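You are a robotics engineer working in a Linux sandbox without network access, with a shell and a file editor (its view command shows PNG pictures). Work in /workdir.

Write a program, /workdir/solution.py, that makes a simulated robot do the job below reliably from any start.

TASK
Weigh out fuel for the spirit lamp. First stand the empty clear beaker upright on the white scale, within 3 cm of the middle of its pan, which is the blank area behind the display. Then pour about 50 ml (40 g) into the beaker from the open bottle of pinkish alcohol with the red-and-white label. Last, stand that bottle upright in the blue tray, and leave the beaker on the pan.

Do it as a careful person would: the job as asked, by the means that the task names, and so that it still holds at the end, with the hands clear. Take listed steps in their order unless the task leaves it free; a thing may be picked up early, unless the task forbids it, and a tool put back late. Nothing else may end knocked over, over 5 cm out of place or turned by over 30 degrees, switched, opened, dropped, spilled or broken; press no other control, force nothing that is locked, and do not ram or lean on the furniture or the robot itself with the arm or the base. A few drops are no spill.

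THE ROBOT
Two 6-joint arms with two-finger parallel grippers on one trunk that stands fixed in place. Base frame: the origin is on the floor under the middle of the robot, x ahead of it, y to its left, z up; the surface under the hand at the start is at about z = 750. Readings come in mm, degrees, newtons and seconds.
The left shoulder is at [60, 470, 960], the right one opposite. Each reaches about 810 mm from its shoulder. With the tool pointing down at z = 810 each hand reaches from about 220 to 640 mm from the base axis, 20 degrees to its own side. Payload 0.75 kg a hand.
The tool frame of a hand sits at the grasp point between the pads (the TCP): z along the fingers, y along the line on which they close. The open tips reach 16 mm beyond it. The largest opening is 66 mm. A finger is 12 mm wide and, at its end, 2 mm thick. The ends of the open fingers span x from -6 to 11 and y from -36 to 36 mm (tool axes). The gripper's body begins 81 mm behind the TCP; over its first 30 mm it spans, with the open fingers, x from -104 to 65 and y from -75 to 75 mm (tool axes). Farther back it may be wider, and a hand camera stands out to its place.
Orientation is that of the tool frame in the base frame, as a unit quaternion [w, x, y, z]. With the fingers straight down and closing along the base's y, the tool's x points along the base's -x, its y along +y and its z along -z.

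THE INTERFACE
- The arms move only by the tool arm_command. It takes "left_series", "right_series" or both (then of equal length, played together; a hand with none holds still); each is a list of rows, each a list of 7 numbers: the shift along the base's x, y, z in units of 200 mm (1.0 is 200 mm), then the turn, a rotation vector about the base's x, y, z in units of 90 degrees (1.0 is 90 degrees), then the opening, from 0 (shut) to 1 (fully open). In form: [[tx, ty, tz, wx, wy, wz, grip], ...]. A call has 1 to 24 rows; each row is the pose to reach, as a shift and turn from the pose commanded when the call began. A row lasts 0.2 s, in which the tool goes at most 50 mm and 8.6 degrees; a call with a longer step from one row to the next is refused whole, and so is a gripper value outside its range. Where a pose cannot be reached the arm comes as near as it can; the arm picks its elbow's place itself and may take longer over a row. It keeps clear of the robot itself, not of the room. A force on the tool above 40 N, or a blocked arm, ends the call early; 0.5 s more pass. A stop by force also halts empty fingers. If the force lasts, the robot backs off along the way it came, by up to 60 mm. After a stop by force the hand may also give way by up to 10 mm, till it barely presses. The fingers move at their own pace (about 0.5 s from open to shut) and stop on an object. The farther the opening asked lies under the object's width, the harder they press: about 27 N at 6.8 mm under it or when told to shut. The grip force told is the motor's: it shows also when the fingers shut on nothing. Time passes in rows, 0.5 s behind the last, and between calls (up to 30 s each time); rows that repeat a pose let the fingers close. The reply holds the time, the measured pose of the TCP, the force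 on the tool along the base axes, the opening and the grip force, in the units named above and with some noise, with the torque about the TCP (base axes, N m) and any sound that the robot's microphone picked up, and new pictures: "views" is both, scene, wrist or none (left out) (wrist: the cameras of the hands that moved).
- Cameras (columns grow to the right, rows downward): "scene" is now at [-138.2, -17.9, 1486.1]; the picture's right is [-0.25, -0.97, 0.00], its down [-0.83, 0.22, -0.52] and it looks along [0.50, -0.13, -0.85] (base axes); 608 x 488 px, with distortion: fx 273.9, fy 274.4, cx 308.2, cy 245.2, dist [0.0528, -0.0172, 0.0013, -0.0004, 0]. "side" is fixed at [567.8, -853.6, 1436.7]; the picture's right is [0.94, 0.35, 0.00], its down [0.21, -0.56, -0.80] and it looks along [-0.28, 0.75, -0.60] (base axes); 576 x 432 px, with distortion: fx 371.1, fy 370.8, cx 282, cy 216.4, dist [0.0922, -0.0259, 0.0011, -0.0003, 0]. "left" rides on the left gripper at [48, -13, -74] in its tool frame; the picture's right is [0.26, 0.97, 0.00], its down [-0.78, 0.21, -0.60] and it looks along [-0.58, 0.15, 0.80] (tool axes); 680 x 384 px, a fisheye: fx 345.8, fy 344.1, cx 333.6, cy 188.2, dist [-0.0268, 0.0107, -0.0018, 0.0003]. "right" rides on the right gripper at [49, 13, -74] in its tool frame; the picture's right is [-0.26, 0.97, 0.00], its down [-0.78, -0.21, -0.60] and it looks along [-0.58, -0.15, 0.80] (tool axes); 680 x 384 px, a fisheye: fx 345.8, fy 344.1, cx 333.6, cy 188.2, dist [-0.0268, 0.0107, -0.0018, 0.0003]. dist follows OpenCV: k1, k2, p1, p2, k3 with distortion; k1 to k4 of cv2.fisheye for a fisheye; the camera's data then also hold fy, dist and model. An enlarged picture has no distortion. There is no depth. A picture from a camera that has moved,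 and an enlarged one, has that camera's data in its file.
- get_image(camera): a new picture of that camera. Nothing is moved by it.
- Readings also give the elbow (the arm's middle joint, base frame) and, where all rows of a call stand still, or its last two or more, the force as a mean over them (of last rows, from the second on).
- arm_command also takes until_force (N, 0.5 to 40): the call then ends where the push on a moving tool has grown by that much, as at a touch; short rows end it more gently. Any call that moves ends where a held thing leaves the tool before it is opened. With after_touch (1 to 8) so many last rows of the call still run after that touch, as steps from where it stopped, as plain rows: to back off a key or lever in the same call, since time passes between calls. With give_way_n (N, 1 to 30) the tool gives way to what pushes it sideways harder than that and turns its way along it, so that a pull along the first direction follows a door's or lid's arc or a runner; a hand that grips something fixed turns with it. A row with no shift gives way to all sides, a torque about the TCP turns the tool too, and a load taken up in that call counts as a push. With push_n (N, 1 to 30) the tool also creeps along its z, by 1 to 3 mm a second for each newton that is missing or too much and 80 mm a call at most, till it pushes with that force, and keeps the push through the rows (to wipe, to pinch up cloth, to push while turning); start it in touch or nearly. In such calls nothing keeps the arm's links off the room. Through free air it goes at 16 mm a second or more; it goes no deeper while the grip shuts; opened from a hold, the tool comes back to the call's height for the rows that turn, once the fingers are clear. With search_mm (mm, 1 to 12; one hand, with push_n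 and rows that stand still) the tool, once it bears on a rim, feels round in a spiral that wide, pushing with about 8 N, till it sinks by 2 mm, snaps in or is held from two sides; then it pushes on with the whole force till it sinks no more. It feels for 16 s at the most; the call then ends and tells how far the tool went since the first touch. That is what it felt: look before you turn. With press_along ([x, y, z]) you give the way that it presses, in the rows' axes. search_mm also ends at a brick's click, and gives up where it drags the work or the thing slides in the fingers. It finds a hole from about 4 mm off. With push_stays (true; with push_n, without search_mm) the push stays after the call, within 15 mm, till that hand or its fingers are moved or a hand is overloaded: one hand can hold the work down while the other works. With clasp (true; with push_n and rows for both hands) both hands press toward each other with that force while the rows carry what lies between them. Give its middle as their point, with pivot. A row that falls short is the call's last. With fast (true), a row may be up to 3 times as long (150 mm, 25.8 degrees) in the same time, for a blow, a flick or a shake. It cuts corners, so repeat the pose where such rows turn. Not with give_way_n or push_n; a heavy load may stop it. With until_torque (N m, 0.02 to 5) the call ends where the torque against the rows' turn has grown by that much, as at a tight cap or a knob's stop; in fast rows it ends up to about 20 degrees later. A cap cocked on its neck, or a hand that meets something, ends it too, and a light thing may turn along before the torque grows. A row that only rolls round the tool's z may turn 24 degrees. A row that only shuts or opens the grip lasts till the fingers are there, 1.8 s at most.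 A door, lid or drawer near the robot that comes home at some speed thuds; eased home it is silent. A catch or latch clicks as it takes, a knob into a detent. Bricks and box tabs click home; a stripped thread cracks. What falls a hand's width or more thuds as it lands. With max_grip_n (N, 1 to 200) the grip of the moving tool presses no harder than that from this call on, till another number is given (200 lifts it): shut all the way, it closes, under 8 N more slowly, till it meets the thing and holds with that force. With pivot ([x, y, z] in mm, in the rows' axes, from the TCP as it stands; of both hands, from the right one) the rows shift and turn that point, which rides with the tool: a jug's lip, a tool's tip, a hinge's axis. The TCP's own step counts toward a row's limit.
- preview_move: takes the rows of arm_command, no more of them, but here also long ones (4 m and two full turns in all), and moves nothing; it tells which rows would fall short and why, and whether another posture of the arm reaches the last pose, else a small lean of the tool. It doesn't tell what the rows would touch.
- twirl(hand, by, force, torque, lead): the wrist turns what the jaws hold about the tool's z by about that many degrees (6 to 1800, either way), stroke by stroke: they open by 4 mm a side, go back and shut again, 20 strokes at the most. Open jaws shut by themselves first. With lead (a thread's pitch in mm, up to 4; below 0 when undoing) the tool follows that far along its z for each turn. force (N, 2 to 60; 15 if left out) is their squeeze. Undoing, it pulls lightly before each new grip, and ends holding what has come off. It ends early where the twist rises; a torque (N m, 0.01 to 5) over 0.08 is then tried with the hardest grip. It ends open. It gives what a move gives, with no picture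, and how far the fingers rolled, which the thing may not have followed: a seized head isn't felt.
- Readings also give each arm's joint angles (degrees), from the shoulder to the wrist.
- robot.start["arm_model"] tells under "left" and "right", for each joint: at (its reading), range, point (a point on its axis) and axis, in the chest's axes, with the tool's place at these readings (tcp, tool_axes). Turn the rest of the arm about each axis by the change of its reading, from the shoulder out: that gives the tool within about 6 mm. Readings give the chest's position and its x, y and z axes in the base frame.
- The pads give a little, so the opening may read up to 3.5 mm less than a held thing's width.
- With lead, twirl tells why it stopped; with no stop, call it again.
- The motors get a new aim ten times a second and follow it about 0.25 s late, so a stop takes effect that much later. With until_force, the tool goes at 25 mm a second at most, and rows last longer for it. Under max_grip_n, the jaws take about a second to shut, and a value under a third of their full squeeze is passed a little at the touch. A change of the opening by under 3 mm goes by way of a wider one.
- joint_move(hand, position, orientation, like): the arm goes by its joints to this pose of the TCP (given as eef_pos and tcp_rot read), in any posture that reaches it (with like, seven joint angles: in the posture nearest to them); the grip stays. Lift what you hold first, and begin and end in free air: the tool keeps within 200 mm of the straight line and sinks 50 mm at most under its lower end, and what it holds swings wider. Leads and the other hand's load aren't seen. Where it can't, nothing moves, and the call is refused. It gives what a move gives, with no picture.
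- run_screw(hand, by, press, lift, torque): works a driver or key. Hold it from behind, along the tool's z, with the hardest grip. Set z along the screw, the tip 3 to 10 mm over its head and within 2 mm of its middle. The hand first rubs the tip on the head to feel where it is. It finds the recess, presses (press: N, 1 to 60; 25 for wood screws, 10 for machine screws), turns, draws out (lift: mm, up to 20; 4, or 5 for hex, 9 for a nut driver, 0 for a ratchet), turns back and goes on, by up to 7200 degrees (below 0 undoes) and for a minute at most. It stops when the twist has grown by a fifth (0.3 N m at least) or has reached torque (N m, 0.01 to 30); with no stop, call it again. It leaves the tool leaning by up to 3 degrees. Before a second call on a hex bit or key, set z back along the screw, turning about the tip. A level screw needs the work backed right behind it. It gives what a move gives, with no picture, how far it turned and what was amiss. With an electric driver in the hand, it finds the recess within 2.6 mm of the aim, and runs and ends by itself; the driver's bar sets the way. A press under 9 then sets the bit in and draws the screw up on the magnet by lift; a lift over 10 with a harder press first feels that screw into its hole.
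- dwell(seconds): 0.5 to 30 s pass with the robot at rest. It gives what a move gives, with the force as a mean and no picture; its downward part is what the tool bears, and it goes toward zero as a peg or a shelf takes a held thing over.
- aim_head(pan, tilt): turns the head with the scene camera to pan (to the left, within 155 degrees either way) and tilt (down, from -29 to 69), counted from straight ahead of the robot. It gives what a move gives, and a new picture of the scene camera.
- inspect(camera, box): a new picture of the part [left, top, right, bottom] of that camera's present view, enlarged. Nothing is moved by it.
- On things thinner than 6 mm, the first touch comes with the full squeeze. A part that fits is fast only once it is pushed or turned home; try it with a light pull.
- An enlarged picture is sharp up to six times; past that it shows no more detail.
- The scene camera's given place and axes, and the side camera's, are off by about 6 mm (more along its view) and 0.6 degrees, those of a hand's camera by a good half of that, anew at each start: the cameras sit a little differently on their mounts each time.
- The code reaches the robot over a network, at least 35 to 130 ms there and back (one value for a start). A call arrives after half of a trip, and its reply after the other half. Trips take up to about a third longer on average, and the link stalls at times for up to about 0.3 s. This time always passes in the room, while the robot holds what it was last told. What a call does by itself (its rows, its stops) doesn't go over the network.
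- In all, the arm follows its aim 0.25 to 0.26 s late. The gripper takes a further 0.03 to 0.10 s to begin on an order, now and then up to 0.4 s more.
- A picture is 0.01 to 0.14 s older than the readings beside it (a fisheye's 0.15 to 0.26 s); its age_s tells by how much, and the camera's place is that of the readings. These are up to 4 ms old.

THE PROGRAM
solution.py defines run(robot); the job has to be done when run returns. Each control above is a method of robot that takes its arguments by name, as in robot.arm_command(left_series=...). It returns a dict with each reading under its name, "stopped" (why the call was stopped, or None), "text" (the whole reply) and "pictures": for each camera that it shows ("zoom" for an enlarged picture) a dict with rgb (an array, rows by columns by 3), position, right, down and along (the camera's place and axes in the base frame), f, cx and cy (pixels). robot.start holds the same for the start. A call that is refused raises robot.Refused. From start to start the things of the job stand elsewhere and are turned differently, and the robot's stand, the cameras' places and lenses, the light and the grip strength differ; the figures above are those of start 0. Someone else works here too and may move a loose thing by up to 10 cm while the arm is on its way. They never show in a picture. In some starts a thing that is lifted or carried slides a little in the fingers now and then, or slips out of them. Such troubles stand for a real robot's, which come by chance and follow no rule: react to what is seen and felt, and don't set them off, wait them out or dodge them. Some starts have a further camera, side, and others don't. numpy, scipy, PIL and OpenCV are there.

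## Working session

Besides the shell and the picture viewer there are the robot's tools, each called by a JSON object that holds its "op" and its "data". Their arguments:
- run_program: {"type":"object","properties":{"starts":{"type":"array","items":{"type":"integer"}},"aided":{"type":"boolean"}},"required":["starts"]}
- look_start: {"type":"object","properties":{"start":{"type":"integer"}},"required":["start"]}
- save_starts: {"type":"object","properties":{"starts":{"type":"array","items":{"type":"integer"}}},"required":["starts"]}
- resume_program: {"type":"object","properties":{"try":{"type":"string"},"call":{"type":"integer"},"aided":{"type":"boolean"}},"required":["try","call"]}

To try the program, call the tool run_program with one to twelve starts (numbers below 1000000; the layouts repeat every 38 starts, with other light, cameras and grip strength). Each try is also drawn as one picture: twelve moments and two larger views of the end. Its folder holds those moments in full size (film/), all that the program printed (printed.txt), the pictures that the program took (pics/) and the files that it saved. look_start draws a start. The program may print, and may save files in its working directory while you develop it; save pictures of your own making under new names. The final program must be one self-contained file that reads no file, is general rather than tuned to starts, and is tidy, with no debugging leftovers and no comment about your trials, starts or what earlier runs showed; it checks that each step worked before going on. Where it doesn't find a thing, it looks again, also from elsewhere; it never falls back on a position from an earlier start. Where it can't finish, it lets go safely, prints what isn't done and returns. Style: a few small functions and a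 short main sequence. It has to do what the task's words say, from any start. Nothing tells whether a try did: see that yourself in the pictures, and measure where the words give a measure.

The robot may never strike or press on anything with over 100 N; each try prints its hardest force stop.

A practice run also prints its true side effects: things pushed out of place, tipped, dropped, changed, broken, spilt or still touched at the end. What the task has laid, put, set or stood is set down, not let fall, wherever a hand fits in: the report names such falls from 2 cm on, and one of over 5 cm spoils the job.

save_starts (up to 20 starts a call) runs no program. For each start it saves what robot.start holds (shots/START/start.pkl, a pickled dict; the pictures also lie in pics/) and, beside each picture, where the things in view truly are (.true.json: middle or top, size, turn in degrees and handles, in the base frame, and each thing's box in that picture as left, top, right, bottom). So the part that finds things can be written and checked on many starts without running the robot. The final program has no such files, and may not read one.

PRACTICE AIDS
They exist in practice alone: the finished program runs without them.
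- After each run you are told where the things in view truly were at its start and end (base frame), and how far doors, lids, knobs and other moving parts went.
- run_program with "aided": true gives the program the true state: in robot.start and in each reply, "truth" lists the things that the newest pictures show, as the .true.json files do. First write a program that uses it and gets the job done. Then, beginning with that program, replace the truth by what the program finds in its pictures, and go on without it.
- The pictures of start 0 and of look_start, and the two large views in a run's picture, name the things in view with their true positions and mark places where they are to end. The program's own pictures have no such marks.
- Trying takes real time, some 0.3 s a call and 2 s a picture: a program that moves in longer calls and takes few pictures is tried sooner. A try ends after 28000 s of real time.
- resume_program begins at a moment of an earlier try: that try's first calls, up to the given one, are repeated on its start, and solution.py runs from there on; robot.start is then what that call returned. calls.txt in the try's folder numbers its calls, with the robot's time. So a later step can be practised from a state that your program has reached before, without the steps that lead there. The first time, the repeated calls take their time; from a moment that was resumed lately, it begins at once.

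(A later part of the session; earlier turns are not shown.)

```bash
cd /workdir/dev; ls; wc -l p_*.py; cat build.sh; cat p_geom.py p_things.py
```

```text
build.sh
common.py
disp.pkl
exp1.py
exp2.py
exp3.py
exp4.py
exp5.py
exp6.py
exp7.py
exp_base.py
kin.py
o1
o2
o3
o4
p_arm.py
p_geom.py
p_glyph.py
p_job.py
p_read.py
p_rec.py
p_see.py
p_things.py
t1.py
t2.py
t3.py
t4.py
t5.py
t6.py
t7.py
t8.py
t_disp.py
t_v.py
vis.py
  124 p_arm.py
   68 p_geom.py
   15 p_glyph.py
  346 p_job.py
   25 p_read.py
   70 p_rec.py
   76 p_see.py
   24 p_things.py
  748 total
cd /workdir/dev
cat p_geom.py p_things.py p_glyph.py p_see.py p_read.py p_arm.py p_job.py $1 > ../solution.py
python3 -m py_compile ../solution.py; rm -rf ../__pycache__
from types import SimpleNamespace

import cv2
import numpy as np
from scipy.spatial.transform import Rotation

UP = np.array([0.0, 0.0, 1.0])


def turn(degrees):
    """Rotation matrix of a rotation vector in degrees."""
    return Rotation.from_rotvec(np.array(degrees, float), degrees=True).as_matrix()


def turn_between(a, b):
    """Rotation vector in degrees that takes orientation a to b."""
    return Rotation.from_matrix(b @ a.T).as_rotvec(degrees=True)


def unit(v):
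    return v / np.linalg.norm(v, axis=-1, keepdims=True)


def heading(degrees):
    return np.array([np.cos(np.radians(degrees)), np.sin(np.radians(degrees)), 0.0])


def azimuth(v):
    return float(np.degrees(np.arctan2(v[1], v[0])))


def angle(a, b):
    return float(np.degrees(np.arccos(np.clip(unit(a) @ unit(b), -1, 1))))


def flat(v):
    return np.array([v[0], v[1], 0.0])


def leaning(a, b):
    """The shortest turn that takes direction a to b."""
    return turn(np.cross(a, b) / max(np.linalg.norm(np.cross(a, b)), 1e-9) * angle(a, b))


def tool_rot(bearing, pitch, roll=0.0):
    """Fingers toward `bearing`, `pitch` below level, rolled about their own axis."""
    return turn(UP * bearing) @ turn([0, 90 + pitch, 0]) @ turn(UP * roll)


def project(cam, points):
    """Pixels of base-frame points in a plain, fisheye or enlarged picture."""
    d = np.asarray(points, float) - cam["position"]
    x, y, z = d @ cam["right"], d @ cam["down"], d @ cam["along"]
    k = cam.get("dist")
    if k is None:
        u, v = x / z, y / z
    elif cam["model"] == "fisheye":
        r = np.maximum(np.hypot(x, y), 1e-9)
        a = np.arctan2(r, z)
        s = a * np.polyval([k[3], k[2], k[1], k[0], 1], a * a) / r
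        u, v = x * s, y * s
    else:
        x, y = x / z, y / z
        r2 = x * x + y * y
        s = np.polyval([k[4], k[1], k[0], 1], r2)
        u = x * s + 2 * k[2] * x * y + k[3] * (r2 + 2 * x * x)
        v = y * s + k[2] * (r2 + 2 * y * y) + 2 * k[3] * x * y
    return np.stack([cam["f"] * u + cam["cx"], cam.get("fy", cam["f"]) * v + cam["cy"]], -1)

TABLE, PAN_TOP, TRAY_FLOOR = 750.0, 768.0, 754.0
GRAMS = 40
PARK = {"left": [0, -20, 100, 0, 95, 0], "right": [-5, -12, 158, 0, -56, 0]}
HEAD_AIMS = [(-6, 50), (10, 62)]
SEARCH_AREAS = [(x, y) for x in (370, 560) for y in (-60, -360, 240)]

# What a curve of an outline should lie on in a picture.
EDGE, BLUE_LINE, RED_LINE, BLUE, WHITE = np.eye(5)

# Round things: curves as (kind, (height, radius) from, to, weight), about the middle of the foot.
BEAKER = SimpleNamespace(name="beaker", rests=TABLE, middle=48, size=60, yaw=0, least=0.42, gap=(1.0, 14), round=[
    ("ring", (95, 35.9), (95, 35.9), 2 * EDGE), ("ring", (2, 28.6), (2, 28.6), EDGE), ("sides", (4, 30.1), (92, 35.6), EDGE)])
BOTTLE = SimpleNamespace(name="bottle", rests=TABLE, middle=80, size=85, yaw=0, least=0.3, gap=(46, 62), round=[
    ("ring", (157, 10.8), (157, 10.8), EDGE / 3), ("ring", (141, 12.5), (141, 12.5), BLUE_LINE),
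    ("ring", (140, 14), (140, 14), EDGE / 2), ("sides", (113, 23.8), (128, 16), EDGE / 3),
    ("sides", (101, 27.9), (107, 26.7), EDGE / 3), ("ring", (91.5, 28.7), (91.5, 28.7), EDGE / 2),
    ("ring", (85.7, 28.7), (85.7, 28.7), EDGE / 2), ("front", (85.7, 28.7), (85.7, 28.7), 2 * RED_LINE),
    ("sides", (31, 28.7), (91, 28.7), EDGE), ("front", (30.3, 28.7), (30.3, 28.7), EDGE), ("front", (1, 27.5), (1, 27.5), EDGE / 2)])
# Boxy things: level rectangles as (middle, half sizes, corner, weight), about the middle of the pan or floor.
SCALE = SimpleNamespace(name="scale", rests=PAN_TOP, middle=0, size=115, yaw=25, least=0.55, round=None, boxes=[
    ((-19, 0, 0), (110.8, 84.9), 18, 2 * EDGE), ((-103, 0, 0), (12, 30), 1, EDGE), ((-5, 0, 0), (75, 70), 10, WHITE)])
TRAY = SimpleNamespace(name="tray", rests=TRAY_FLOOR, middle=15, size=95, yaw=90, least=0.55, round=None, boxes=[
    ((0, 0, 26), (79.4, 54.3), 10, 2 * EDGE), ((0, 0, 26), (72, 47), 10, BLUE)])
```

```bash
cd /workdir/dev; cat p_see.py p_arm.py
```

```text
def blur(image, sigma):
    return cv2.GaussianBlur(image, (0, 0), sigma)


def clues(picture):
    """Per pixel: the direction of lines and edges (two layers), then the four colour clues."""
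    rgb = blur(picture["rgb"].astype("f4"), 0.8)
    dy, dx = np.gradient(np.sqrt(rgb + 4), axis=(0, 1))
    xx, yy, xy = (blur((a * b).sum(-1), 1.0) for a, b in ((dx, dx), (dy, dy), (dx, dy)))
    level = 2 * blur(xx + yy, 3.0) + 3 * np.percentile(xx + yy, 35) + 1e-4
    r, g, b = np.moveaxis(rgb / (rgb.mean(-1, keepdims=True) + 15), -1, 0)
    blue, red = b - (r + g) / 2, r - g
    colours = [(blue - blur(blue, 7)) / 0.2, (red - blur(red, 7)) / 0.2, (blue - 0.15) / 0.2, (rgb.min(-1) - 110) / 50]
    return np.dstack([(xx - yy) / level, 2 * xy / level] + [np.clip(c, -0.3, 1) for c in colours])


def round_outline(parts, distance, height):
    """Curves and weights of a round thing, for a camera at that distance along its x and that height."""
    s = np.linspace(0, 1, 17)
    for kind, (h0, r0), (h1, r1), weight in parts:
        limb = np.arccos(np.clip((r0 + (r1 - r0) * (height - h0) / max(h1 - h0, 1)) / distance, -0.9, 0.9))
        spans = {"ring": [(-1.57, 1.57), (1.57, 4.71)], "front": [(-0.9 * limb, 0.9 * limb)], "sides": [(limb, limb), (-limb, -limb)]}
        for a0, a1 in spans[kind]:
            a, r = a0 + s * (a1 - a0), r0 + s * (r1 - r0)
            yield np.c_[r * np.cos(a), r * np.sin(a), h0 + s * (h1 - h0)], weight


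def box_outline(parts):
    """Curves and weights of the straight stretches of level rectangles."""
    for middle, (a, b), corner, weight in parts:
        for sign in (-1, 1):
            yield middle + np.linspace([sign * a, corner - b, 0], [sign * a, b - corner, 0], 17), weight
            yield middle + np.linspace([corner - a, sign * b, 0], [a - corner, sign * b, 0], 17), weight


def match(picture, layers, thing, poses, frame):
    """How well a thing's outline fits the picture at each pose: x, y, z and a turn away from `frame`."""
    rots = turn(poses[:, 3:]) @ frame
    if thing.round:
        eye = np.einsum("nji,nj->ni", rots, picture["position"] - poses[:, :3])
        rots = rots @ turn(UP * np.degrees(np.arctan2(eye[:, 1:2], eye[:, :1])))
        outline = round_outline(thing.round, np.hypot(eye[:, 0], eye[:, 1]).mean(), eye[:, 2].mean())
    else:
        outline = box_outline(thing.boxes)
    curves, weights = map(np.array, zip(*outline))
    points = curves.reshape(-1, 3) @ rots.transpose(0, 2, 1) + poses[:, None, :3]
    pixels = project(picture, points).astype("f4").reshape(len(poses), len(curves), -1, 2)
    middles = ((pixels[:, :, 1:] + pixels[:, :, :-1]) / 2).reshape(len(poses), -1, 2)
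    seen = cv2.remap(layers, middles, None, cv2.INTER_LINEAR).reshape(len(poses), len(curves), -1, 6)
    tx, ty = np.moveaxis(np.diff(pixels, axis=2), -1, 0)
    seen[..., 1] = (seen[..., 0] * (ty * ty - tx * tx) - seen[..., 1] * 2 * tx * ty) / (tx * tx + ty * ty + 1e-6)
    return (seen[..., 1:].mean(2) * weights).sum((1, 2)) / weights.sum()


def fit(picture, thing, place, spread, frame=np.eye(3)):
    """The thing's best pose and its score, within `spread` (mm, degrees) of a guess; a random search that narrows."""
    rng = np.random.default_rng(0)
    sharp = clues(picture)
    soft = blur(sharp, 3.0)
    pixel = np.linalg.norm(place - picture["position"]) / picture["f"]
    spread, guess = np.array(spread, float), np.r_[place, 0, 0, 0]
    poses = guess + rng.uniform(-1, 1, (16000, 6)) * spread
    scores = np.concatenate([match(picture, soft, thing, part, frame) for part in np.split(poses, 32)])
    results = []
    for _ in range(4):
        best, cover = poses[np.argmax(scores)], np.diag(np.minimum(spread, [5 * pixel] * 3 + [4] * 3) ** 2)
        scores[np.linalg.norm(poses[:, :3] - best[:3], axis=1) < 10 * pixel] = -1
        for layers in [soft] * 6 + [sharp] * 10:
            cloud = rng.multivariate_normal(best, cover, 200)
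            score = match(picture, layers, thing, cloud, frame) - 0.01 * (np.maximum(np.abs(cloud - guess) - spread, 0) ** 2).sum(1)
            top = cloud[np.argsort(score)[-20:]]
            best, cover = top.mean(0), 0.3 * cover + (top - best).T @ (top - best) / len(top)
        results.append(SimpleNamespace(pos=best[:3], rot=turn(best[3:]) @ frame, score=match(picture, sharp, thing, best[None], frame)[0]))
    return max(results, key=lambda result: result.score)


class Trouble(Exception):
    """A step did not go as it should."""


def line(start, end, step, degrees, ease=False):
    """Poses from `start` (left out) to `end`, on average no farther apart than the given steps."""
    shift, twist = end[0] - start[0], turn_between(start[1], end[1])
    count = int(max(np.linalg.norm(shift) / step, np.linalg.norm(twist) / degrees)) + 1
    parts = np.arange(1, count + 1) / count
    if ease:
        parts = parts * parts * (3 - 2 * parts)
    return [(start[0] + s * shift, turn(s * twist) @ start[1]) for s in parts]


class Arm:
    """One arm, moved along straight lines with its joints' sag and friction made up for."""

    def __init__(self, robot, side):
        self.robot, self.side = robot, side
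        model = robot.start["arm_model"][side]
        chest = np.array(robot.start["chest position"])
        self.used = np.linalg.norm(model["axis"], axis=1) > 0
        self.axes = unit(np.array(model["axis"])[self.used])
        self.points = np.array(model["point"])[self.used] + chest
        self.home = np.array(model["at"])[self.used]
        self.home_pose = np.array(model["tcp"]) + chest, Rotation.from_matrix(np.transpose(model["tool_axes"])).as_matrix()
        self.shoulder = self.points[1]
        # How far each joint's command must lead it while its angle falls (row 0) and rises (row 1).
        self.lead = np.array([[-0.2, -0.7, -0.9, -0.15, -0.4, -0.2], [0.2, -0.1, 0.1, 0.15, 0.2, 0.2]])
        self.way = np.zeros(6)
        self.grip = 1.0
        self.bias = np.zeros(3)  # the hand's place as read, less its place as the scene camera sees it
        self.held = None
        self.note(robot.start)
        self.aim = self.sent = self.pos, self.rot

    def forward(self, joints):
        """Tool position, orientation and Jacobian (mm and degrees) at these joint angles."""
        rot, shift, frames = np.eye(3), np.zeros(3), []
        for axis, point, step in zip(self.axes, self.points, turn(self.axes * (joints - self.home)[:, None])):
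            frames.append((rot @ axis, rot @ point + shift))
            shift, rot = shift + rot @ (point - step @ point), rot @ step
        pos = rot @ self.home_pose[0] + shift
        axes, points = np.transpose(frames, (1, 0, 2))
        return pos, rot @ self.home_pose[1], np.c_[np.radians(np.cross(axes, pos - points)), axes].T

    def inverse(self, pos, rot, joints):
        """Joint angles for a pose, in the posture nearest to `joints`."""
        for _ in range(30):
            p, r, jac = self.forward(joints)
            miss = np.r_[pos - p, turn_between(r, rot)]
            if np.abs(miss).max() < 0.01:
                break
            step = np.linalg.solve(jac.T @ jac + 1e-3 * np.eye(6), jac.T @ miss)
            joints = joints + step * min(1, 15 / np.abs(step).max())
        return joints

    def note(self, reply):
        w, x, y, z = reply[self.side + "_tcp_rot"]
        self.pos = np.array(reply[self.side + "_eef_pos"], float)
        self.rot = Rotation.from_quat([x, y, z, w]).as_matrix()
        self.gap = reply[self.side + "_finger_gap"]
        self.joints = self.inverse(self.pos, self.rot, np.array(reply[self.side + "_joint angles"])[self.used])

    def shares(self):
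        return np.array([1 - self.way, 1 + self.way]) / 2

    def command_for(self, joints, pos):
        """The pose to command so that the joints come to rest at these angles; the shoulder sags with reach."""
        lead = self.lead.copy()
        lead[0, 1] -= 0.0026 * np.linalg.norm(flat(pos - self.shoulder))
        return self.forward(joints + (lead * self.shares()).sum(0))[:2]

    def rows(self, poses):
        rows = [np.r_[(p - self.sent[0]) / 200, turn_between(self.sent[1], r) / 90, self.grip].tolist() for p, r in poses]
        return {self.side + "_series": rows}

    def can_follow(self, poses):
        return "fall short" not in self.robot.preview_move(**self.rows(poses))["text"]

    def send(self, poses, **options):
        """Plays commanded poses as they are."""
        for first in range(0, len(poses), 20):
            part = poses[first:first + 20]
            reply = self.robot.arm_command(**self.rows(part), **options)
            self.note(reply)
            self.sent = part[-1]
            if reply["stopped"] or "out of reach" in reply["text"] or np.linalg.norm(self.sent[0] - self.pos) > 60:
                self.aim, self.sent = (self.pos, self.rot), self.command_for(self.joints, self.pos)
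                raise Trouble(f"the {self.side} arm stopped: {reply['stopped'] or 'out of reach'}")

    def follow(self, poses, learn=True):
        """Takes the tool through poses, one a row, and learns the leads from where it ends."""
        joints, commands = self.joints, [self.sent]
        for pos, rot in poses:
            last, joints = joints, self.inverse(pos, rot, joints)
            self.way = np.clip(self.way + (joints - last) / 0.08, -1, 1)
            commands += line(commands[-1], self.command_for(joints, pos), 48, 8.2)
        self.aim = poses[-1]
        self.send(commands[1:])
        if learn:
            self.lead += 0.8 * self.shares() * np.clip(joints - self.joints, -1, 1)

    def move(self, pos, rot=None, step=30, within=np.inf):
        """An eased straight move of about `step` mm a row, corrected until the readings are `within` mm of it."""
        self.follow(line(self.aim, (pos, self.aim[1] if rot is None else rot), step, 5, ease=True))
        for _ in range(4):
            if np.linalg.norm((pos - self.pos) * [1, 1, 0.6]) < within:
                break
            self.follow([self.aim])

    def change_posture(self, joints):
        pos, rot, _ = self.forward(np.array(joints, float))
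        like = np.zeros(len(self.used))
        like[self.used] = joints
        self.note(self.robot.joint_move(hand=self.side, position=pos.tolist(), like=like.tolist(),
                                        orientation=np.roll(Rotation.from_matrix(rot).as_quat(), 1).tolist()))
        self.aim = self.sent = pos, rot

    def set_grip(self, opening, **options):
        self.grip = opening
        self.send([self.sent] * 2, **options)
```

```bash
cd /workdir/dev; cat p_job.py p_rec.py
```

```text
class Bench:
    """Where the things stand and what the scale shows, as seen by the cameras that overlook the table."""

    def __init__(self, robot):
        self.robot, self.last, self.shift, self.tare = robot, {}, np.zeros(3), None
        self.cameras = dict(robot.start["pictures"])
        self.turn_head(*HEAD_AIMS[0])
        self.shift = self.locate(SCALE).slide  # the scale's known size tells the camera's true distance
        self.last[SCALE.name].slide = np.zeros(3)

    def turn_head(self, pan, tilt):
        self.cameras.update(self.robot.aim_head(pan=pan, tilt=tilt)["pictures"])

    def zoom(self, point, half, camera="scene"):
        """An enlarged picture of what lies within `half` mm of a point."""
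        whole = self.cameras[camera]
        size = half * whole["f"] / np.linalg.norm(point - whole["position"]) * np.array([1.25, 1])
        middle = np.clip(project(whole, point), size, whole["rgb"].shape[1::-1] - size)
        box = np.r_[middle - size, middle + size].round().astype(int).tolist()
        picture = self.robot.inspect(camera=camera, box=box)["pictures"]["zoom"]
        return dict(picture, position=picture["position"] + self.shift * (camera == "scene"))

    def spot(self, thing, near, within, camera="scene"):
        """The thing standing upright within so many mm of `near`, else None."""
        picture = self.zoom(near + UP * thing.middle, thing.size + within, camera)
        found = fit(picture, thing, near, [within, within, 22, 0, 0, thing.yaw])
        if found.score < thing.least:
            return None
        scale = self.last.get(SCALE.name)
        on_pan = scale and np.all(np.abs((found.pos - scale.pos) @ scale.rot)[:2] < [90, 80])
        ray = found.pos - picture["position"]
        found.slide = ray * ((PAN_TOP if on_pan else thing.rests) - found.pos[2]) / ray[2]
        found.pos = found.pos + found.slide
        return found

    def search(self, thing, camera):
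        places = [(self.last[thing.name].pos, 120)] if thing.name in self.last else []
        for near, within in places + [(np.array([x, y, thing.rests]), 170) for x, y in SEARCH_AREAS]:
            found = self.spot(thing, near, within, camera)
            found = found and self.spot(thing, found.pos, 25, camera)
            if found:
                return found

    def locate(self, thing):
        """The thing's present place; looks from other viewpoints too before it gives up."""
        found = self.search(thing, "scene")
        for aim in HEAD_AIMS[::-1]:
            if not found:
                self.turn_head(*aim)
                found = self.search(thing, "scene")
        if not found and "side" in self.cameras:
            found = self.search(thing, "side")
        if not found:
            raise Trouble(f"the {thing.name} is not to be seen standing upright")
        self.last[thing.name] = found
        return found

    def glance(self):
        """Grams on the display, or None."""
        scale = self.last[SCALE.name]
        return read_display(self.zoom(scale.pos + [-45, 0, 45], 100), scale.pos, scale.rot)

    def weigh(self):
        for _ in range(2):
            grams = self.glance()
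            if grams is not None:
                return grams
        raise Trouble("the display can't be read")


def hand_look(arm, thing, pos, rot, within, tilt):
    """The thing's pose by the hand's camera, in the frame of the arm's readings."""
    for _ in range(2):
        picture = arm.robot.get_image(camera=arm.side)["pictures"][arm.side]
        found = fit(picture, thing, pos, [within] * 3 + [tilt] * 3, rot)
        if found.score > 0.8 * thing.least:
            return found
    raise Trouble(f"the {thing.name} is not where the {arm.side} hand expects it")


def take_hold(arm, thing, seen, **options):
    """Shuts the fingers on the thing, lifts it and checks how it hangs."""
    arm.set_grip(0, **options)
    arm.held = SimpleNamespace(thing=thing, pos=(seen.pos - arm.pos) @ arm.rot, rot=arm.rot.T @ seen.rot, taken=(seen.pos, arm.aim[1]))
    check_hold(arm)
    arm.move(arm.aim[0] + UP * 50, step=10, within=5)
    check_hold(arm)


def holding(arm):
    return arm.held and arm.held.thing.gap[0] < arm.gap < arm.held.thing.gap[1]


def check_hold(arm):
    """Measures anew where the held thing sits in the fingers."""
    held = arm.held
    if not holding(arm):
        raise Trouble(f"the {held.thing.name} is not in the fingers")
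    seen = hand_look(arm, held.thing, arm.pos + arm.rot @ held.pos, arm.rot @ held.rot, 25, 12)
    held.pos, held.rot = (seen.pos - arm.pos) @ arm.rot, arm.rot.T @ seen.rot


def standing_pose(arm, foot, rot):
    """The tool pose, turned about as `rot`, at which the held thing is upright with its foot at `foot`."""
    rot = leaning(rot @ arm.held.rot[:, 2], UP) @ rot
    return foot - rot @ arm.held.pos, rot


def set_down(arm, landed=lambda: False):
    """Lowers the held thing until it has landed or the hand stays behind its aim, and lets go."""
    arm.move(arm.aim[0] - UP * 10, step=4)
    lags = []
    for _ in range(25):
        lags.append(arm.pos[2] - arm.aim[0][2])
        if landed() or lags[-1] - min(lags) > 7:
            arm.held = None
            return arm.set_grip(1.0)
        arm.follow([(arm.aim[0] - UP * 3, arm.aim[1])], learn=False)
    raise Trouble(f"the {arm.held.thing.name} finds nothing to stand on")


def withdraw(arm):
    """Puts back what the hand still holds, backs off and parks."""
    if holding(arm):
        foot, rot = arm.held.taken
        arm.move(*standing_pose(arm, arm.pos + arm.rot @ arm.held.pos + UP * 30, arm.aim[1]))
        arm.move(*standing_pose(arm, foot + UP * 70, rot))
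        arm.move(arm.aim[0] - UP * 40, step=10)
        set_down(arm)
    arm.held = None
    if arm.grip < 1:
        arm.set_grip(1.0)
    if arm.pos[2] < 960:
        arm.move(arm.aim[0] - 70 * arm.aim[1][:, 2] + UP * 20, step=10)
        arm.move(flat(arm.aim[0]) + UP * 1020)
    arm.change_posture(PARK[arm.side])


def pitch_toward(arm, place):
    """The steepest pitch at which the tool reaches a place."""
    return np.interp(np.linalg.norm(flat(place - arm.shoulder)), [540, 640, 705, 760], [80, 66, 50, 30])


def pick_beaker(bench, arm):
    """Pinches the beaker's wall just under the rim; the beaker is too wide for the fingers to span."""
    pan, foot = bench.last[SCALE.name].pos, bench.locate(BEAKER).pos
    bearing = min(azimuth(pan - arm.shoulder), azimuth(foot - arm.shoulder)) - 20
    rot = tool_rot(bearing, pitch_toward(arm, foot))
    lookout = foot + UP * 95 - rot @ [-25, 10, 65]
    arm.move(flat(lookout) + UP * 1000, rot)
    arm.move(lookout, within=5)
    seen = hand_look(arm, BEAKER, foot, np.eye(3), 35, 7)
    rot = tool_rot(bearing, min(pitch_toward(arm, foot), pitch_toward(arm, pan), 75))
    side, lean = -rot[:, 1], leaning(UP, seen.rot[:, 2])
    rot = lean @ turn(np.cross(UP, side) * 4) @ rot

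    def pinch(seen):
        return seen.pos + seen.rot[:, 2] * 84 + lean @ side * 34

    arm.grip = 0.75
    arm.move(pinch(seen) - 30 * rot[:, 2] + UP * 35, rot)
    arm.move(pinch(seen) + UP * 8, step=12, within=4)
    seen = hand_look(arm, BEAKER, seen.pos, seen.rot, 20, 5)
    arm.move(pinch(seen), step=5, within=2.5)
    arm.bias = seen.pos - foot
    take_hold(arm, BEAKER, seen, max_grip_n=20)


def beaker_on_pan(bench):
    pan = bench.locate(SCALE).pos
    return np.linalg.norm(bench.locate(BEAKER).pos - pan) < 22


def place_beaker(bench, arm):
    pan = bench.locate(SCALE).pos
    for _ in range(3):
        arm.move(*standing_pose(arm, pan + arm.bias + UP * 32, arm.aim[1]), within=4)
        check_hold(arm)
        aimed, pan = pan, bench.locate(SCALE).pos
        if np.linalg.norm(flat(arm.pos + arm.rot @ arm.held.pos - arm.bias - pan)) < 8:
            break
    empty = bench.weigh()
    set_down(arm, lambda: (bench.glance() or 0) > empty + 3)
    withdraw(arm)


def bottle_approach(arm, grip):
    """A grasp orientation and the way to it that keep the arm clear of the robot's body, with some margin."""
    def way(offset):
        bearing = azimuth(grip - arm.shoulder) + offset
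        rot, lookout = tool_rot(bearing, 25), grip - 90 * heading(bearing) + UP * 20
        return [(flat(lookout) + UP * 1000, tool_rot(bearing, 15)), (lookout, rot), (grip - UP * 10, rot)]

    offsets = [offset for offset in range(5, 90, 10) if arm.can_follow(way(offset))]
    if not offsets:
        raise Trouble("the bottle is out of reach")
    return way(offsets[:2][-1])


def pick_bottle(bench, arm):
    """Grips the bottle from the side, round its label."""
    foot = bench.locate(BOTTLE).pos
    above, lookout, (_, rot) = bottle_approach(arm, foot + arm.bias + UP * 75)
    arm.move(*above)
    again = bench.spot(BOTTLE, foot, 25)
    if not again or np.linalg.norm(again.pos - foot) > 12:
        raise Trouble("the bottle has moved")
    arm.move(*lookout, within=5)
    seen = SimpleNamespace(pos=foot + arm.bias, rot=np.eye(3))
    for short, within, tilt, precision in ((52, 45, 7, 2), (0, 18, 5, np.inf)):
        seen = hand_look(arm, BOTTLE, seen.pos, seen.rot, within, tilt)
        arm.bias = seen.pos - foot
        square = leaning(UP, seen.rot[:, 2]) @ rot
        ahead = np.cross(square[:, 1], seen.rot[:, 2])
        grip = seen.pos + seen.rot[:, 2] * 75
        arm.move(grip - ahead * max(short, 50), square, step=15, within=2)
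    arm.move(grip, step=8)
    take_hold(arm, BOTTLE, seen)


def watch_bottle(bench, arm):
    """Sees where the held bottle truly is and corrects the arm's bias; gives the bottle's true axis."""
    check_hold(arm)
    foot, rot = arm.pos + arm.rot @ arm.held.pos, arm.rot @ arm.held.rot
    picture = bench.zoom(foot - arm.bias + 85 * rot[:, 2], 125)
    seen = fit(picture, BOTTLE, foot - arm.bias, [35, 35, 30, 7, 7, 7], rot)
    if seen.score < 0.75 * BOTTLE.least:
        raise Trouble("the bottle in the hand is hidden")
    arm.bias = foot - seen.pos + 100 * (rot[:, 2] - seen.rot[:, 2])
    return seen.rot[:, 2]


def pouring_pose(arm, rim, bearing, roll):
    """The tool pose at a roll on the way to the one at which the mouth hangs over the middle of the rim."""
    pouring = tool_rot(bearing, 25, -95)
    axis = pouring @ arm.held.rot[:, 2]
    mouth = rim + arm.bias - 10 * unit(flat(axis)) + UP * 55
    pos = mouth - pouring @ arm.held.pos - 158 * axis
    return pos + UP * np.interp(roll, [0, 60], [50, 0]), tool_rot(bearing, 25, -roll)


def trickle(bench, arm, goal):
    """Rolls the bottle on in small steps, slowing the flow as the display nears `goal`, then tips it back."""
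    pos, rot = arm.sent
    roll, flow, grams = 0.0, 0, bench.weigh()
    before = grams
    try:
        for _ in range(90):
            if goal - grams <= 0.5 * flow + 0.5 or roll > 45:
                break
            wanted = np.clip((goal - grams) / 5, 1, 4)
            roll += np.clip((2.5 * wanted - 1.5 * flow) / 5.5, 0, 0.9) if grams > before else 1.2
            arm.send([(pos, rot @ turn(-UP * roll))])
            flow = bench.weigh() - grams
            grams += flow
    finally:
        arm.send([(pos, rot @ turn(-UP * r)) for r in np.r_[np.arange(roll - 8, 0, -8), 0]])


def pour(bench, arm):
    rim = bench.last[BEAKER.name].pos + UP * 95
    bearing = azimuth(rim - arm.shoulder) + 12
    pos, rot = pouring_pose(arm, rim, bearing, 0)
    beside = pos - 125 * heading(bearing)
    arm.move(flat(beside) + UP * arm.aim[0][2], rot)
    arm.move(beside, within=5)
    watch_bottle(bench, arm)
    if not beaker_on_pan(bench):
        raise Trouble("the beaker is off the middle of the pan")
    rim = bench.last[BEAKER.name].pos + UP * 95
    arm.move(*pouring_pose(arm, rim, bearing, 0))
    try:
        arm.follow([pouring_pose(arm, rim, bearing, roll) for roll in range(5, 66, 5)])
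        for _ in range(3):
            tilt = angle(watch_bottle(bench, arm), UP)
            pose = pouring_pose(arm, rim, bearing, 65)
            if np.linalg.norm(pose[0] - arm.pos) < 6:
                break
            arm.move(*pose, step=8, within=3)
        arm.send([(arm.sent[0], arm.sent[1] @ turn(-UP * (70 - tilt) * share)) for share in (0.25, 0.5, 0.75, 1)])
        for _ in range(3):
            if bench.weigh() < bench.tare + GRAMS - 2:
                trickle(bench, arm, bench.tare + GRAMS)
                arm.robot.dwell(seconds=1)
    finally:
        arm.follow([pouring_pose(arm, rim, bearing, roll) for roll in range(70, -1, -5)])
        arm.move(arm.aim[0] - 125 * heading(bearing))


def place_bottle(bench, arm):
    tray = bench.last[TRAY.name].pos
    for _ in range(3):
        rot = tool_rot(azimuth(tray - arm.shoulder) + 35, 25)
        arm.move(*standing_pose(arm, tray + arm.bias + UP * 75, rot), within=5)
        aimed, tray = tray, bench.locate(TRAY).pos
        if np.linalg.norm(tray - aimed) < 15:
            break
    for height in (55, 35):
        axis = watch_bottle(bench, arm)
        rot = leaning(axis, UP) @ arm.rot
        middle = tray + arm.bias + UP * (height + 100)
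        arm.move(middle - rot @ (arm.held.pos + 100 * arm.held.rot[:, 2]), rot, step=8, within=3)
    set_down(arm)
    withdraw(arm)


def bottle_in_tray(bench):
    tray = bench.locate(TRAY)
    return np.all(np.abs((bench.locate(BOTTLE).pos - tray.pos) @ tray.rot)[:2] < [54, 29])


def next_step(bench, left, right):
    """Does the first step that isn't done; True once all are."""
    if not beaker_on_pan(bench):
        pick_beaker(bench, left)
        place_beaker(bench, left)
        return False
    if bench.tare is None:
        bench.tare = bench.weigh()
    short = bench.weigh() < bench.tare + GRAMS - 3
    if bottle_in_tray(bench) and not short:
        return True
    pick_bottle(bench, right)
    if short:
        pour(bench, right)
    place_bottle(bench, right)
    return False


def run(robot):
    left, right = Arm(robot, "left"), Arm(robot, "right")
    left.change_posture(PARK["left"])
    right.change_posture([-5, -20, 100, 0, 95, 0])
    right.change_posture(PARK["right"])
    bench = Bench(robot)
    for _ in range(8):
        try:
            if next_step(bench, left, right):
                return print(f"Done: {bench.weigh() - bench.tare} g poured.")
        except Trouble as trouble:
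            print(trouble)
            withdraw(left)
            withdraw(right)
    print("Not done.")


# ---- development recorder
import pickle, time, sys, io
TRUE = dict(beaker=("water beaker", "centre", 47.5), bottle=("alcohol bottle", "centre", 79), scale=("kitchen scale pan", "top", 0), tray=("finished tray", "top", 0))
def _stack():
    who, stack = sys._getframe(2), []
    while who and who.f_code.co_name != "run":
        stack.append(who.f_code.co_name); who = who.f_back
    return [s for s in stack[::-1] if s not in ("next_step", "follow", "send", "zoom", "search", "<lambda>", "<listcomp>")]
class Recorder:
    def __init__(self, robot):
        self.r, self.log, self.tag = robot, [], ""
        self.start, self.Refused, self.last = robot.start, robot.Refused, robot.start
        self.out = open("trace.txt", "w")
        self.known = {t["name"]: t for t in robot.start.get("truth", [])}
    def __getattr__(self, name):
        def call(**kw):
            stack = _stack()
            r = getattr(self.r, name)(**kw)
            self.last = r
            for t in r.get("truth", []):
                old = self.known.get(t["name"])
                key = "centre" if "centre" in t else "top"
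                if old and np.linalg.norm(np.subtract(old[key], t[key])) > 1.9 and not (t["name"] == "water beaker" and "left_series" in kw or t["name"] == "alcohol bottle" and "right_series" in kw):
                    dbg("MOVED", t["name"], old[key], t[key], t.get("yaw"))
                self.known[t["name"]] = t
            keep = dict(r)
            keep["pictures"] = {k: dict(p) for k, p in r["pictures"].items()}
            self.log.append(dict(n=len(self.log) + 1, call=name, args=kw, reply=keep, tag="/".join(stack), stack=stack))
            extra = [l for l in r["text"].split("\n") if ("hand" in l or not l.startswith(("left", "right", "chest", "head", "clock"))) and "cx and cy" not in l and name != "preview_move"]
            side = "left" if "left_series" in kw or kw.get("hand") == "left" else "right"
            tr = {t["name"]: t for t in r.get("truth", [])}.get("water beaker" if side == "left" else "alcohol bottle")
            if name in ("arm_command", "joint_move"):
                arm = ARMS[side]
                info = "%s %s off %s gap %s Fz %s" % (side[0], r[side + "_eef_pos"], np.array(r[side + "_eef_pos"]) - arm.aim[0], r[side + "_finger_gap"], r[side + "_ft_force"][2])
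                if tr: info += " TRUE %s tilt %s foot %s" % (tr["centre"], tr["tilt"], tr["foot_top_z"][0])
            else:
                info = r["text"][:60] if name == "preview_move" else ""
            if name not in ("inspect", "get_image") or extra:
                print("#%d %s [%s] %s %s" % (len(self.log), r.get("clock", ""), "/".join(stack), info, extra or ""), file=self.out, flush=True)
            return r
        return call
def dbg(*a):
    REC.out.write("     " + " ".join(map(str, a)) + "\n"); REC.out.flush()
np.set_printoptions(precision=1, suppress=True, linewidth=200)
_fit, _read, _init, ARMS = fit, read_display, Arm.__init__, {}
def _arm_init(self, robot, side):
    _init(self, robot, side); ARMS[side] = self
Arm.__init__ = _arm_init
def fit(picture, thing, place, spread, frame=np.eye(3)):
    f = _fit(picture, thing, place, spread, frame)
    name, key, h = TRUE[thing.name]
    t = REC.known.get(name)
    REC.log[-1]["fit"] = dict(thing=thing.name, place=place, spread=spread, frame=frame, pos=f.pos, rot=f.rot, score=f.score, position=picture["position"])
    dbg("#%d fit" % len(REC.log), "/".join(_stack()), thing.name, "%.2f" % f.score, f.pos, "tilt %.1f" % angle(f.rot[:, 2], UP), "err", t and f.pos + h * f.rot[:, 2] - t[key])
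    return f
def read_display(*a):
    v = _read(*a); REC.log[-1]["grams"] = v; dbg("#%d grams" % len(REC.log), v); return v
_run = run
def run(robot):
    global REC
    REC = Recorder(robot)
    try:
        _run(REC)
    finally:
        for l in REC.log:
            for p in l["reply"]["pictures"].values():
                p["rgb"] = cv2.imencode(".png", p["rgb"])[1]
        pickle.dump(REC.log, open("log.pkl", "wb"))
```

```bash
cd /workdir/dev; cat p_read.py; cut -c1-200 p_glyph.py | head -40; cat common.py vis.py
```

```text
def display_marks(picture, pan, rot):
    """The characters on the scale's display, from left to right, as small normalised patches."""
    y, x = np.meshgrid(np.arange(29, -29, -1 / 3), np.arange(-87, -119, -1 / 3))
    grid = project(picture, pan + np.dstack([x, y, 0 * x]) @ rot.T).astype("f4")
    grey = cv2.remap(picture["rgb"][..., 1], grid, None, cv2.INTER_LINEAR).astype("f4") + 1
    ink = 1 - grey / cv2.morphologyEx(grey, cv2.MORPH_CLOSE, np.ones((15, 15)))
    _, _, boxes, _ = cv2.connectedComponentsWithStats((ink > 0.6 * np.percentile(ink, 98)).astype("u1"), connectivity=4)
    marks = []
    for left, top, width, height, _ in sorted(boxes[1:].tolist()):
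        if 33 < height < 57:
            patch = cv2.getRectSubPix(ink, (int(0.7 * height), height), (left + (width - 1) / 2, top + (height - 1) / 2))
            patch = cv2.resize(patch, (6, 9), interpolation=cv2.INTER_AREA).ravel()
            marks.append(unit(patch - patch.mean()))
    return marks


def read_display(picture, pan, rot):
    """Grams shown, or None if the display isn't legible."""
    glyphs = np.array([[int(c, 16) for c in glyph] for glyph in GLYPHS.values()], float)
    glyphs = unit(glyphs - glyphs.mean(1, keepdims=True))
    likeness = [glyphs @ mark for mark in display_marks(picture, pan, rot)]
    text = "".join(list(GLYPHS)[np.argmax(like)] if like.max() > 0.8 else "?" for like in likeness)
    return int(text[:-1]) if text.endswith("g") and text[:-1].isdigit() else None

# The display's characters: 6 by 9 cells, one hex digit of ink each.
GLYPHS = {
    "0": "19ee917f77f6cd01dbdb00cdeb00bddb00cdbd01db6f78f609ee90",
    "1": "18fe10bdee1061ce1000ce1000ce1000ce1000ce1045df53dfeffd",
    "2": "2aeeb39f76eb6700cd0003ea003dd205ec303eb100cf8666ceeeed",
    "3": "2beeb2be67fa5501dc0048e601dfa20024eb8600bece77ec2beeb3",
    "4": "002de4009ef405e8f41d76f48c16f4e627f5feeefe3338f60006e4",
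    "5": "9eeee8ae5442cd1100ceceb2bd89fb1100be5400bede67fa3ceea1",
    "6": "08eeb16f86e7bc0021db7b81efaaf9ec00cdcc00bd6f76fa08eeb1",
    "7": "deeeed6777dc0005f5001db0007f3001db0005f70009f3000ae200",
    "8": "2beeb2af55facd10dc6f77f62deed2cd11ddfb00bfce44ed2bfec3",
    "9": "2beea1af67f8dc00cddc00ce9f89fe19c9be1200cc9e68f61bee80",
    "g": "2ceb9caf43eedc00aedb009ecd10ce6fcbde0473ae6c43db2beeb2",
}
import json,glob,pickle,numpy as np,cv2
def truth(s):
    seen={}
    for f in glob.glob(f'/workdir/shots/{s}/pics/*.true.json'):
        for t in json.load(open(f))['things']:
            seen[t['name']]=t
    return seen
def start(s):
    return pickle.load(open(f'/workdir/shots/{s}/start.pkl','rb'))
def sheet(ims,cols,path,scale=1):
    h=max(i.shape[0] for i in ims); w=max(i.shape[1] for i in ims)
    rows=(len(ims)+cols-1)//cols
    out=np.zeros((rows*h,cols*w,3),np.uint8)
    for k,i in enumerate(ims):
        if i.ndim==2: i=np.dstack([i]*3)
        out[(k//cols)*h:(k//cols)*h+i.shape[0],(k%cols)*w:(k%cols)*w+i.shape[1]]=i
    if scale!=1: out=cv2.resize(out,None,fx=scale,fy=scale,interpolation=cv2.INTER_AREA if scale<1 else cv2.INTER_CUBIC)
    cv2.imwrite(path,out[...,::-1])
def load(run):
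    log=pickle.load(open(f'/workdir/runs/{run}/log.pkl','rb'))
    for l in log:
        for p in l['reply']['pictures'].values():
            p['rgb']=cv2.imdecode(p['rgb'],1); l['pic']=p
        l['truth']={t['name']:t for t in l['reply'].get('truth',[])}
    return log
def fit_h(i,h): return cv2.resize(i,None,fx=h/i.shape[0],fy=h/i.shape[0],interpolation=cv2.INTER_AREA)
from common import *
import time,os
for f in ('p_geom.py','p_things.py','p_glyph.py','p_see.py','p_read.py'): exec(open('/workdir/dev/'+f).read())
np.set_printoptions(precision=1,suppress=True,linewidth=200)
def curves_of(pic,shape,pos,rot):
    if shape.round:
        eye=rot.T@(pic['position']-pos); rot=rot@turn(UP*azimuth(eye)); o=round_outline(shape.round,np.hypot(*eye[:2]),eye[2])
    else: o=box_outline(shape.boxes)
    return project(pic,np.array([c for c,w in o])@rot.T+pos)
def draw(pic,shape,pos,rot,text='',crop=None,k=1):
    im=cv2.resize(pic['rgb'],None,fx=k,fy=k,interpolation=cv2.INTER_CUBIC); uv=(curves_of(pic,shape,pos,rot)+.5)*k-.5
    for p in uv.reshape(-1,2): cv2.circle(im,(int(p[0]*16),int(p[1]*16)),12,(255,255,0),-1,cv2.LINE_AA,4)
    if crop:
        c=(uv.reshape(-1,2).min(0)+uv.reshape(-1,2).max(0))/2; im=cv2.getRectSubPix(im,crop,(float(c[0]),float(c[1])))
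    cv2.putText(im,text,(2,14),0,.5,(0,255,255),1); return im
S8=[1,4,5,6,7,9,10,11,12,15]
_c={}
def log(r):
    if r not in _c: _c[r]=load(r)
    return _c[r]
def entries(r,tag): return [l for l in log(r) if 'pic' in l and l['tag']==tag]
def known(r,l):
    k={}
    for e in log(r):
        k.update(e['truth'])
        if e is l: break
    return k
def place(k,what):
    return {'beaker':lambda:np.array(k['water beaker']['centre'])-UP*47.5,'bottle':lambda:np.array(k['alcohol bottle']['centre'])-UP*79,
     'scale':lambda:np.array(k['kitchen scale pan']['top']),'tray':lambda:np.array(k['finished tray']['top'])}[what]()
SH=dict(beaker=BEAKER,bottle=BOTTLE,scale=SCALE,tray=TRAY)
```

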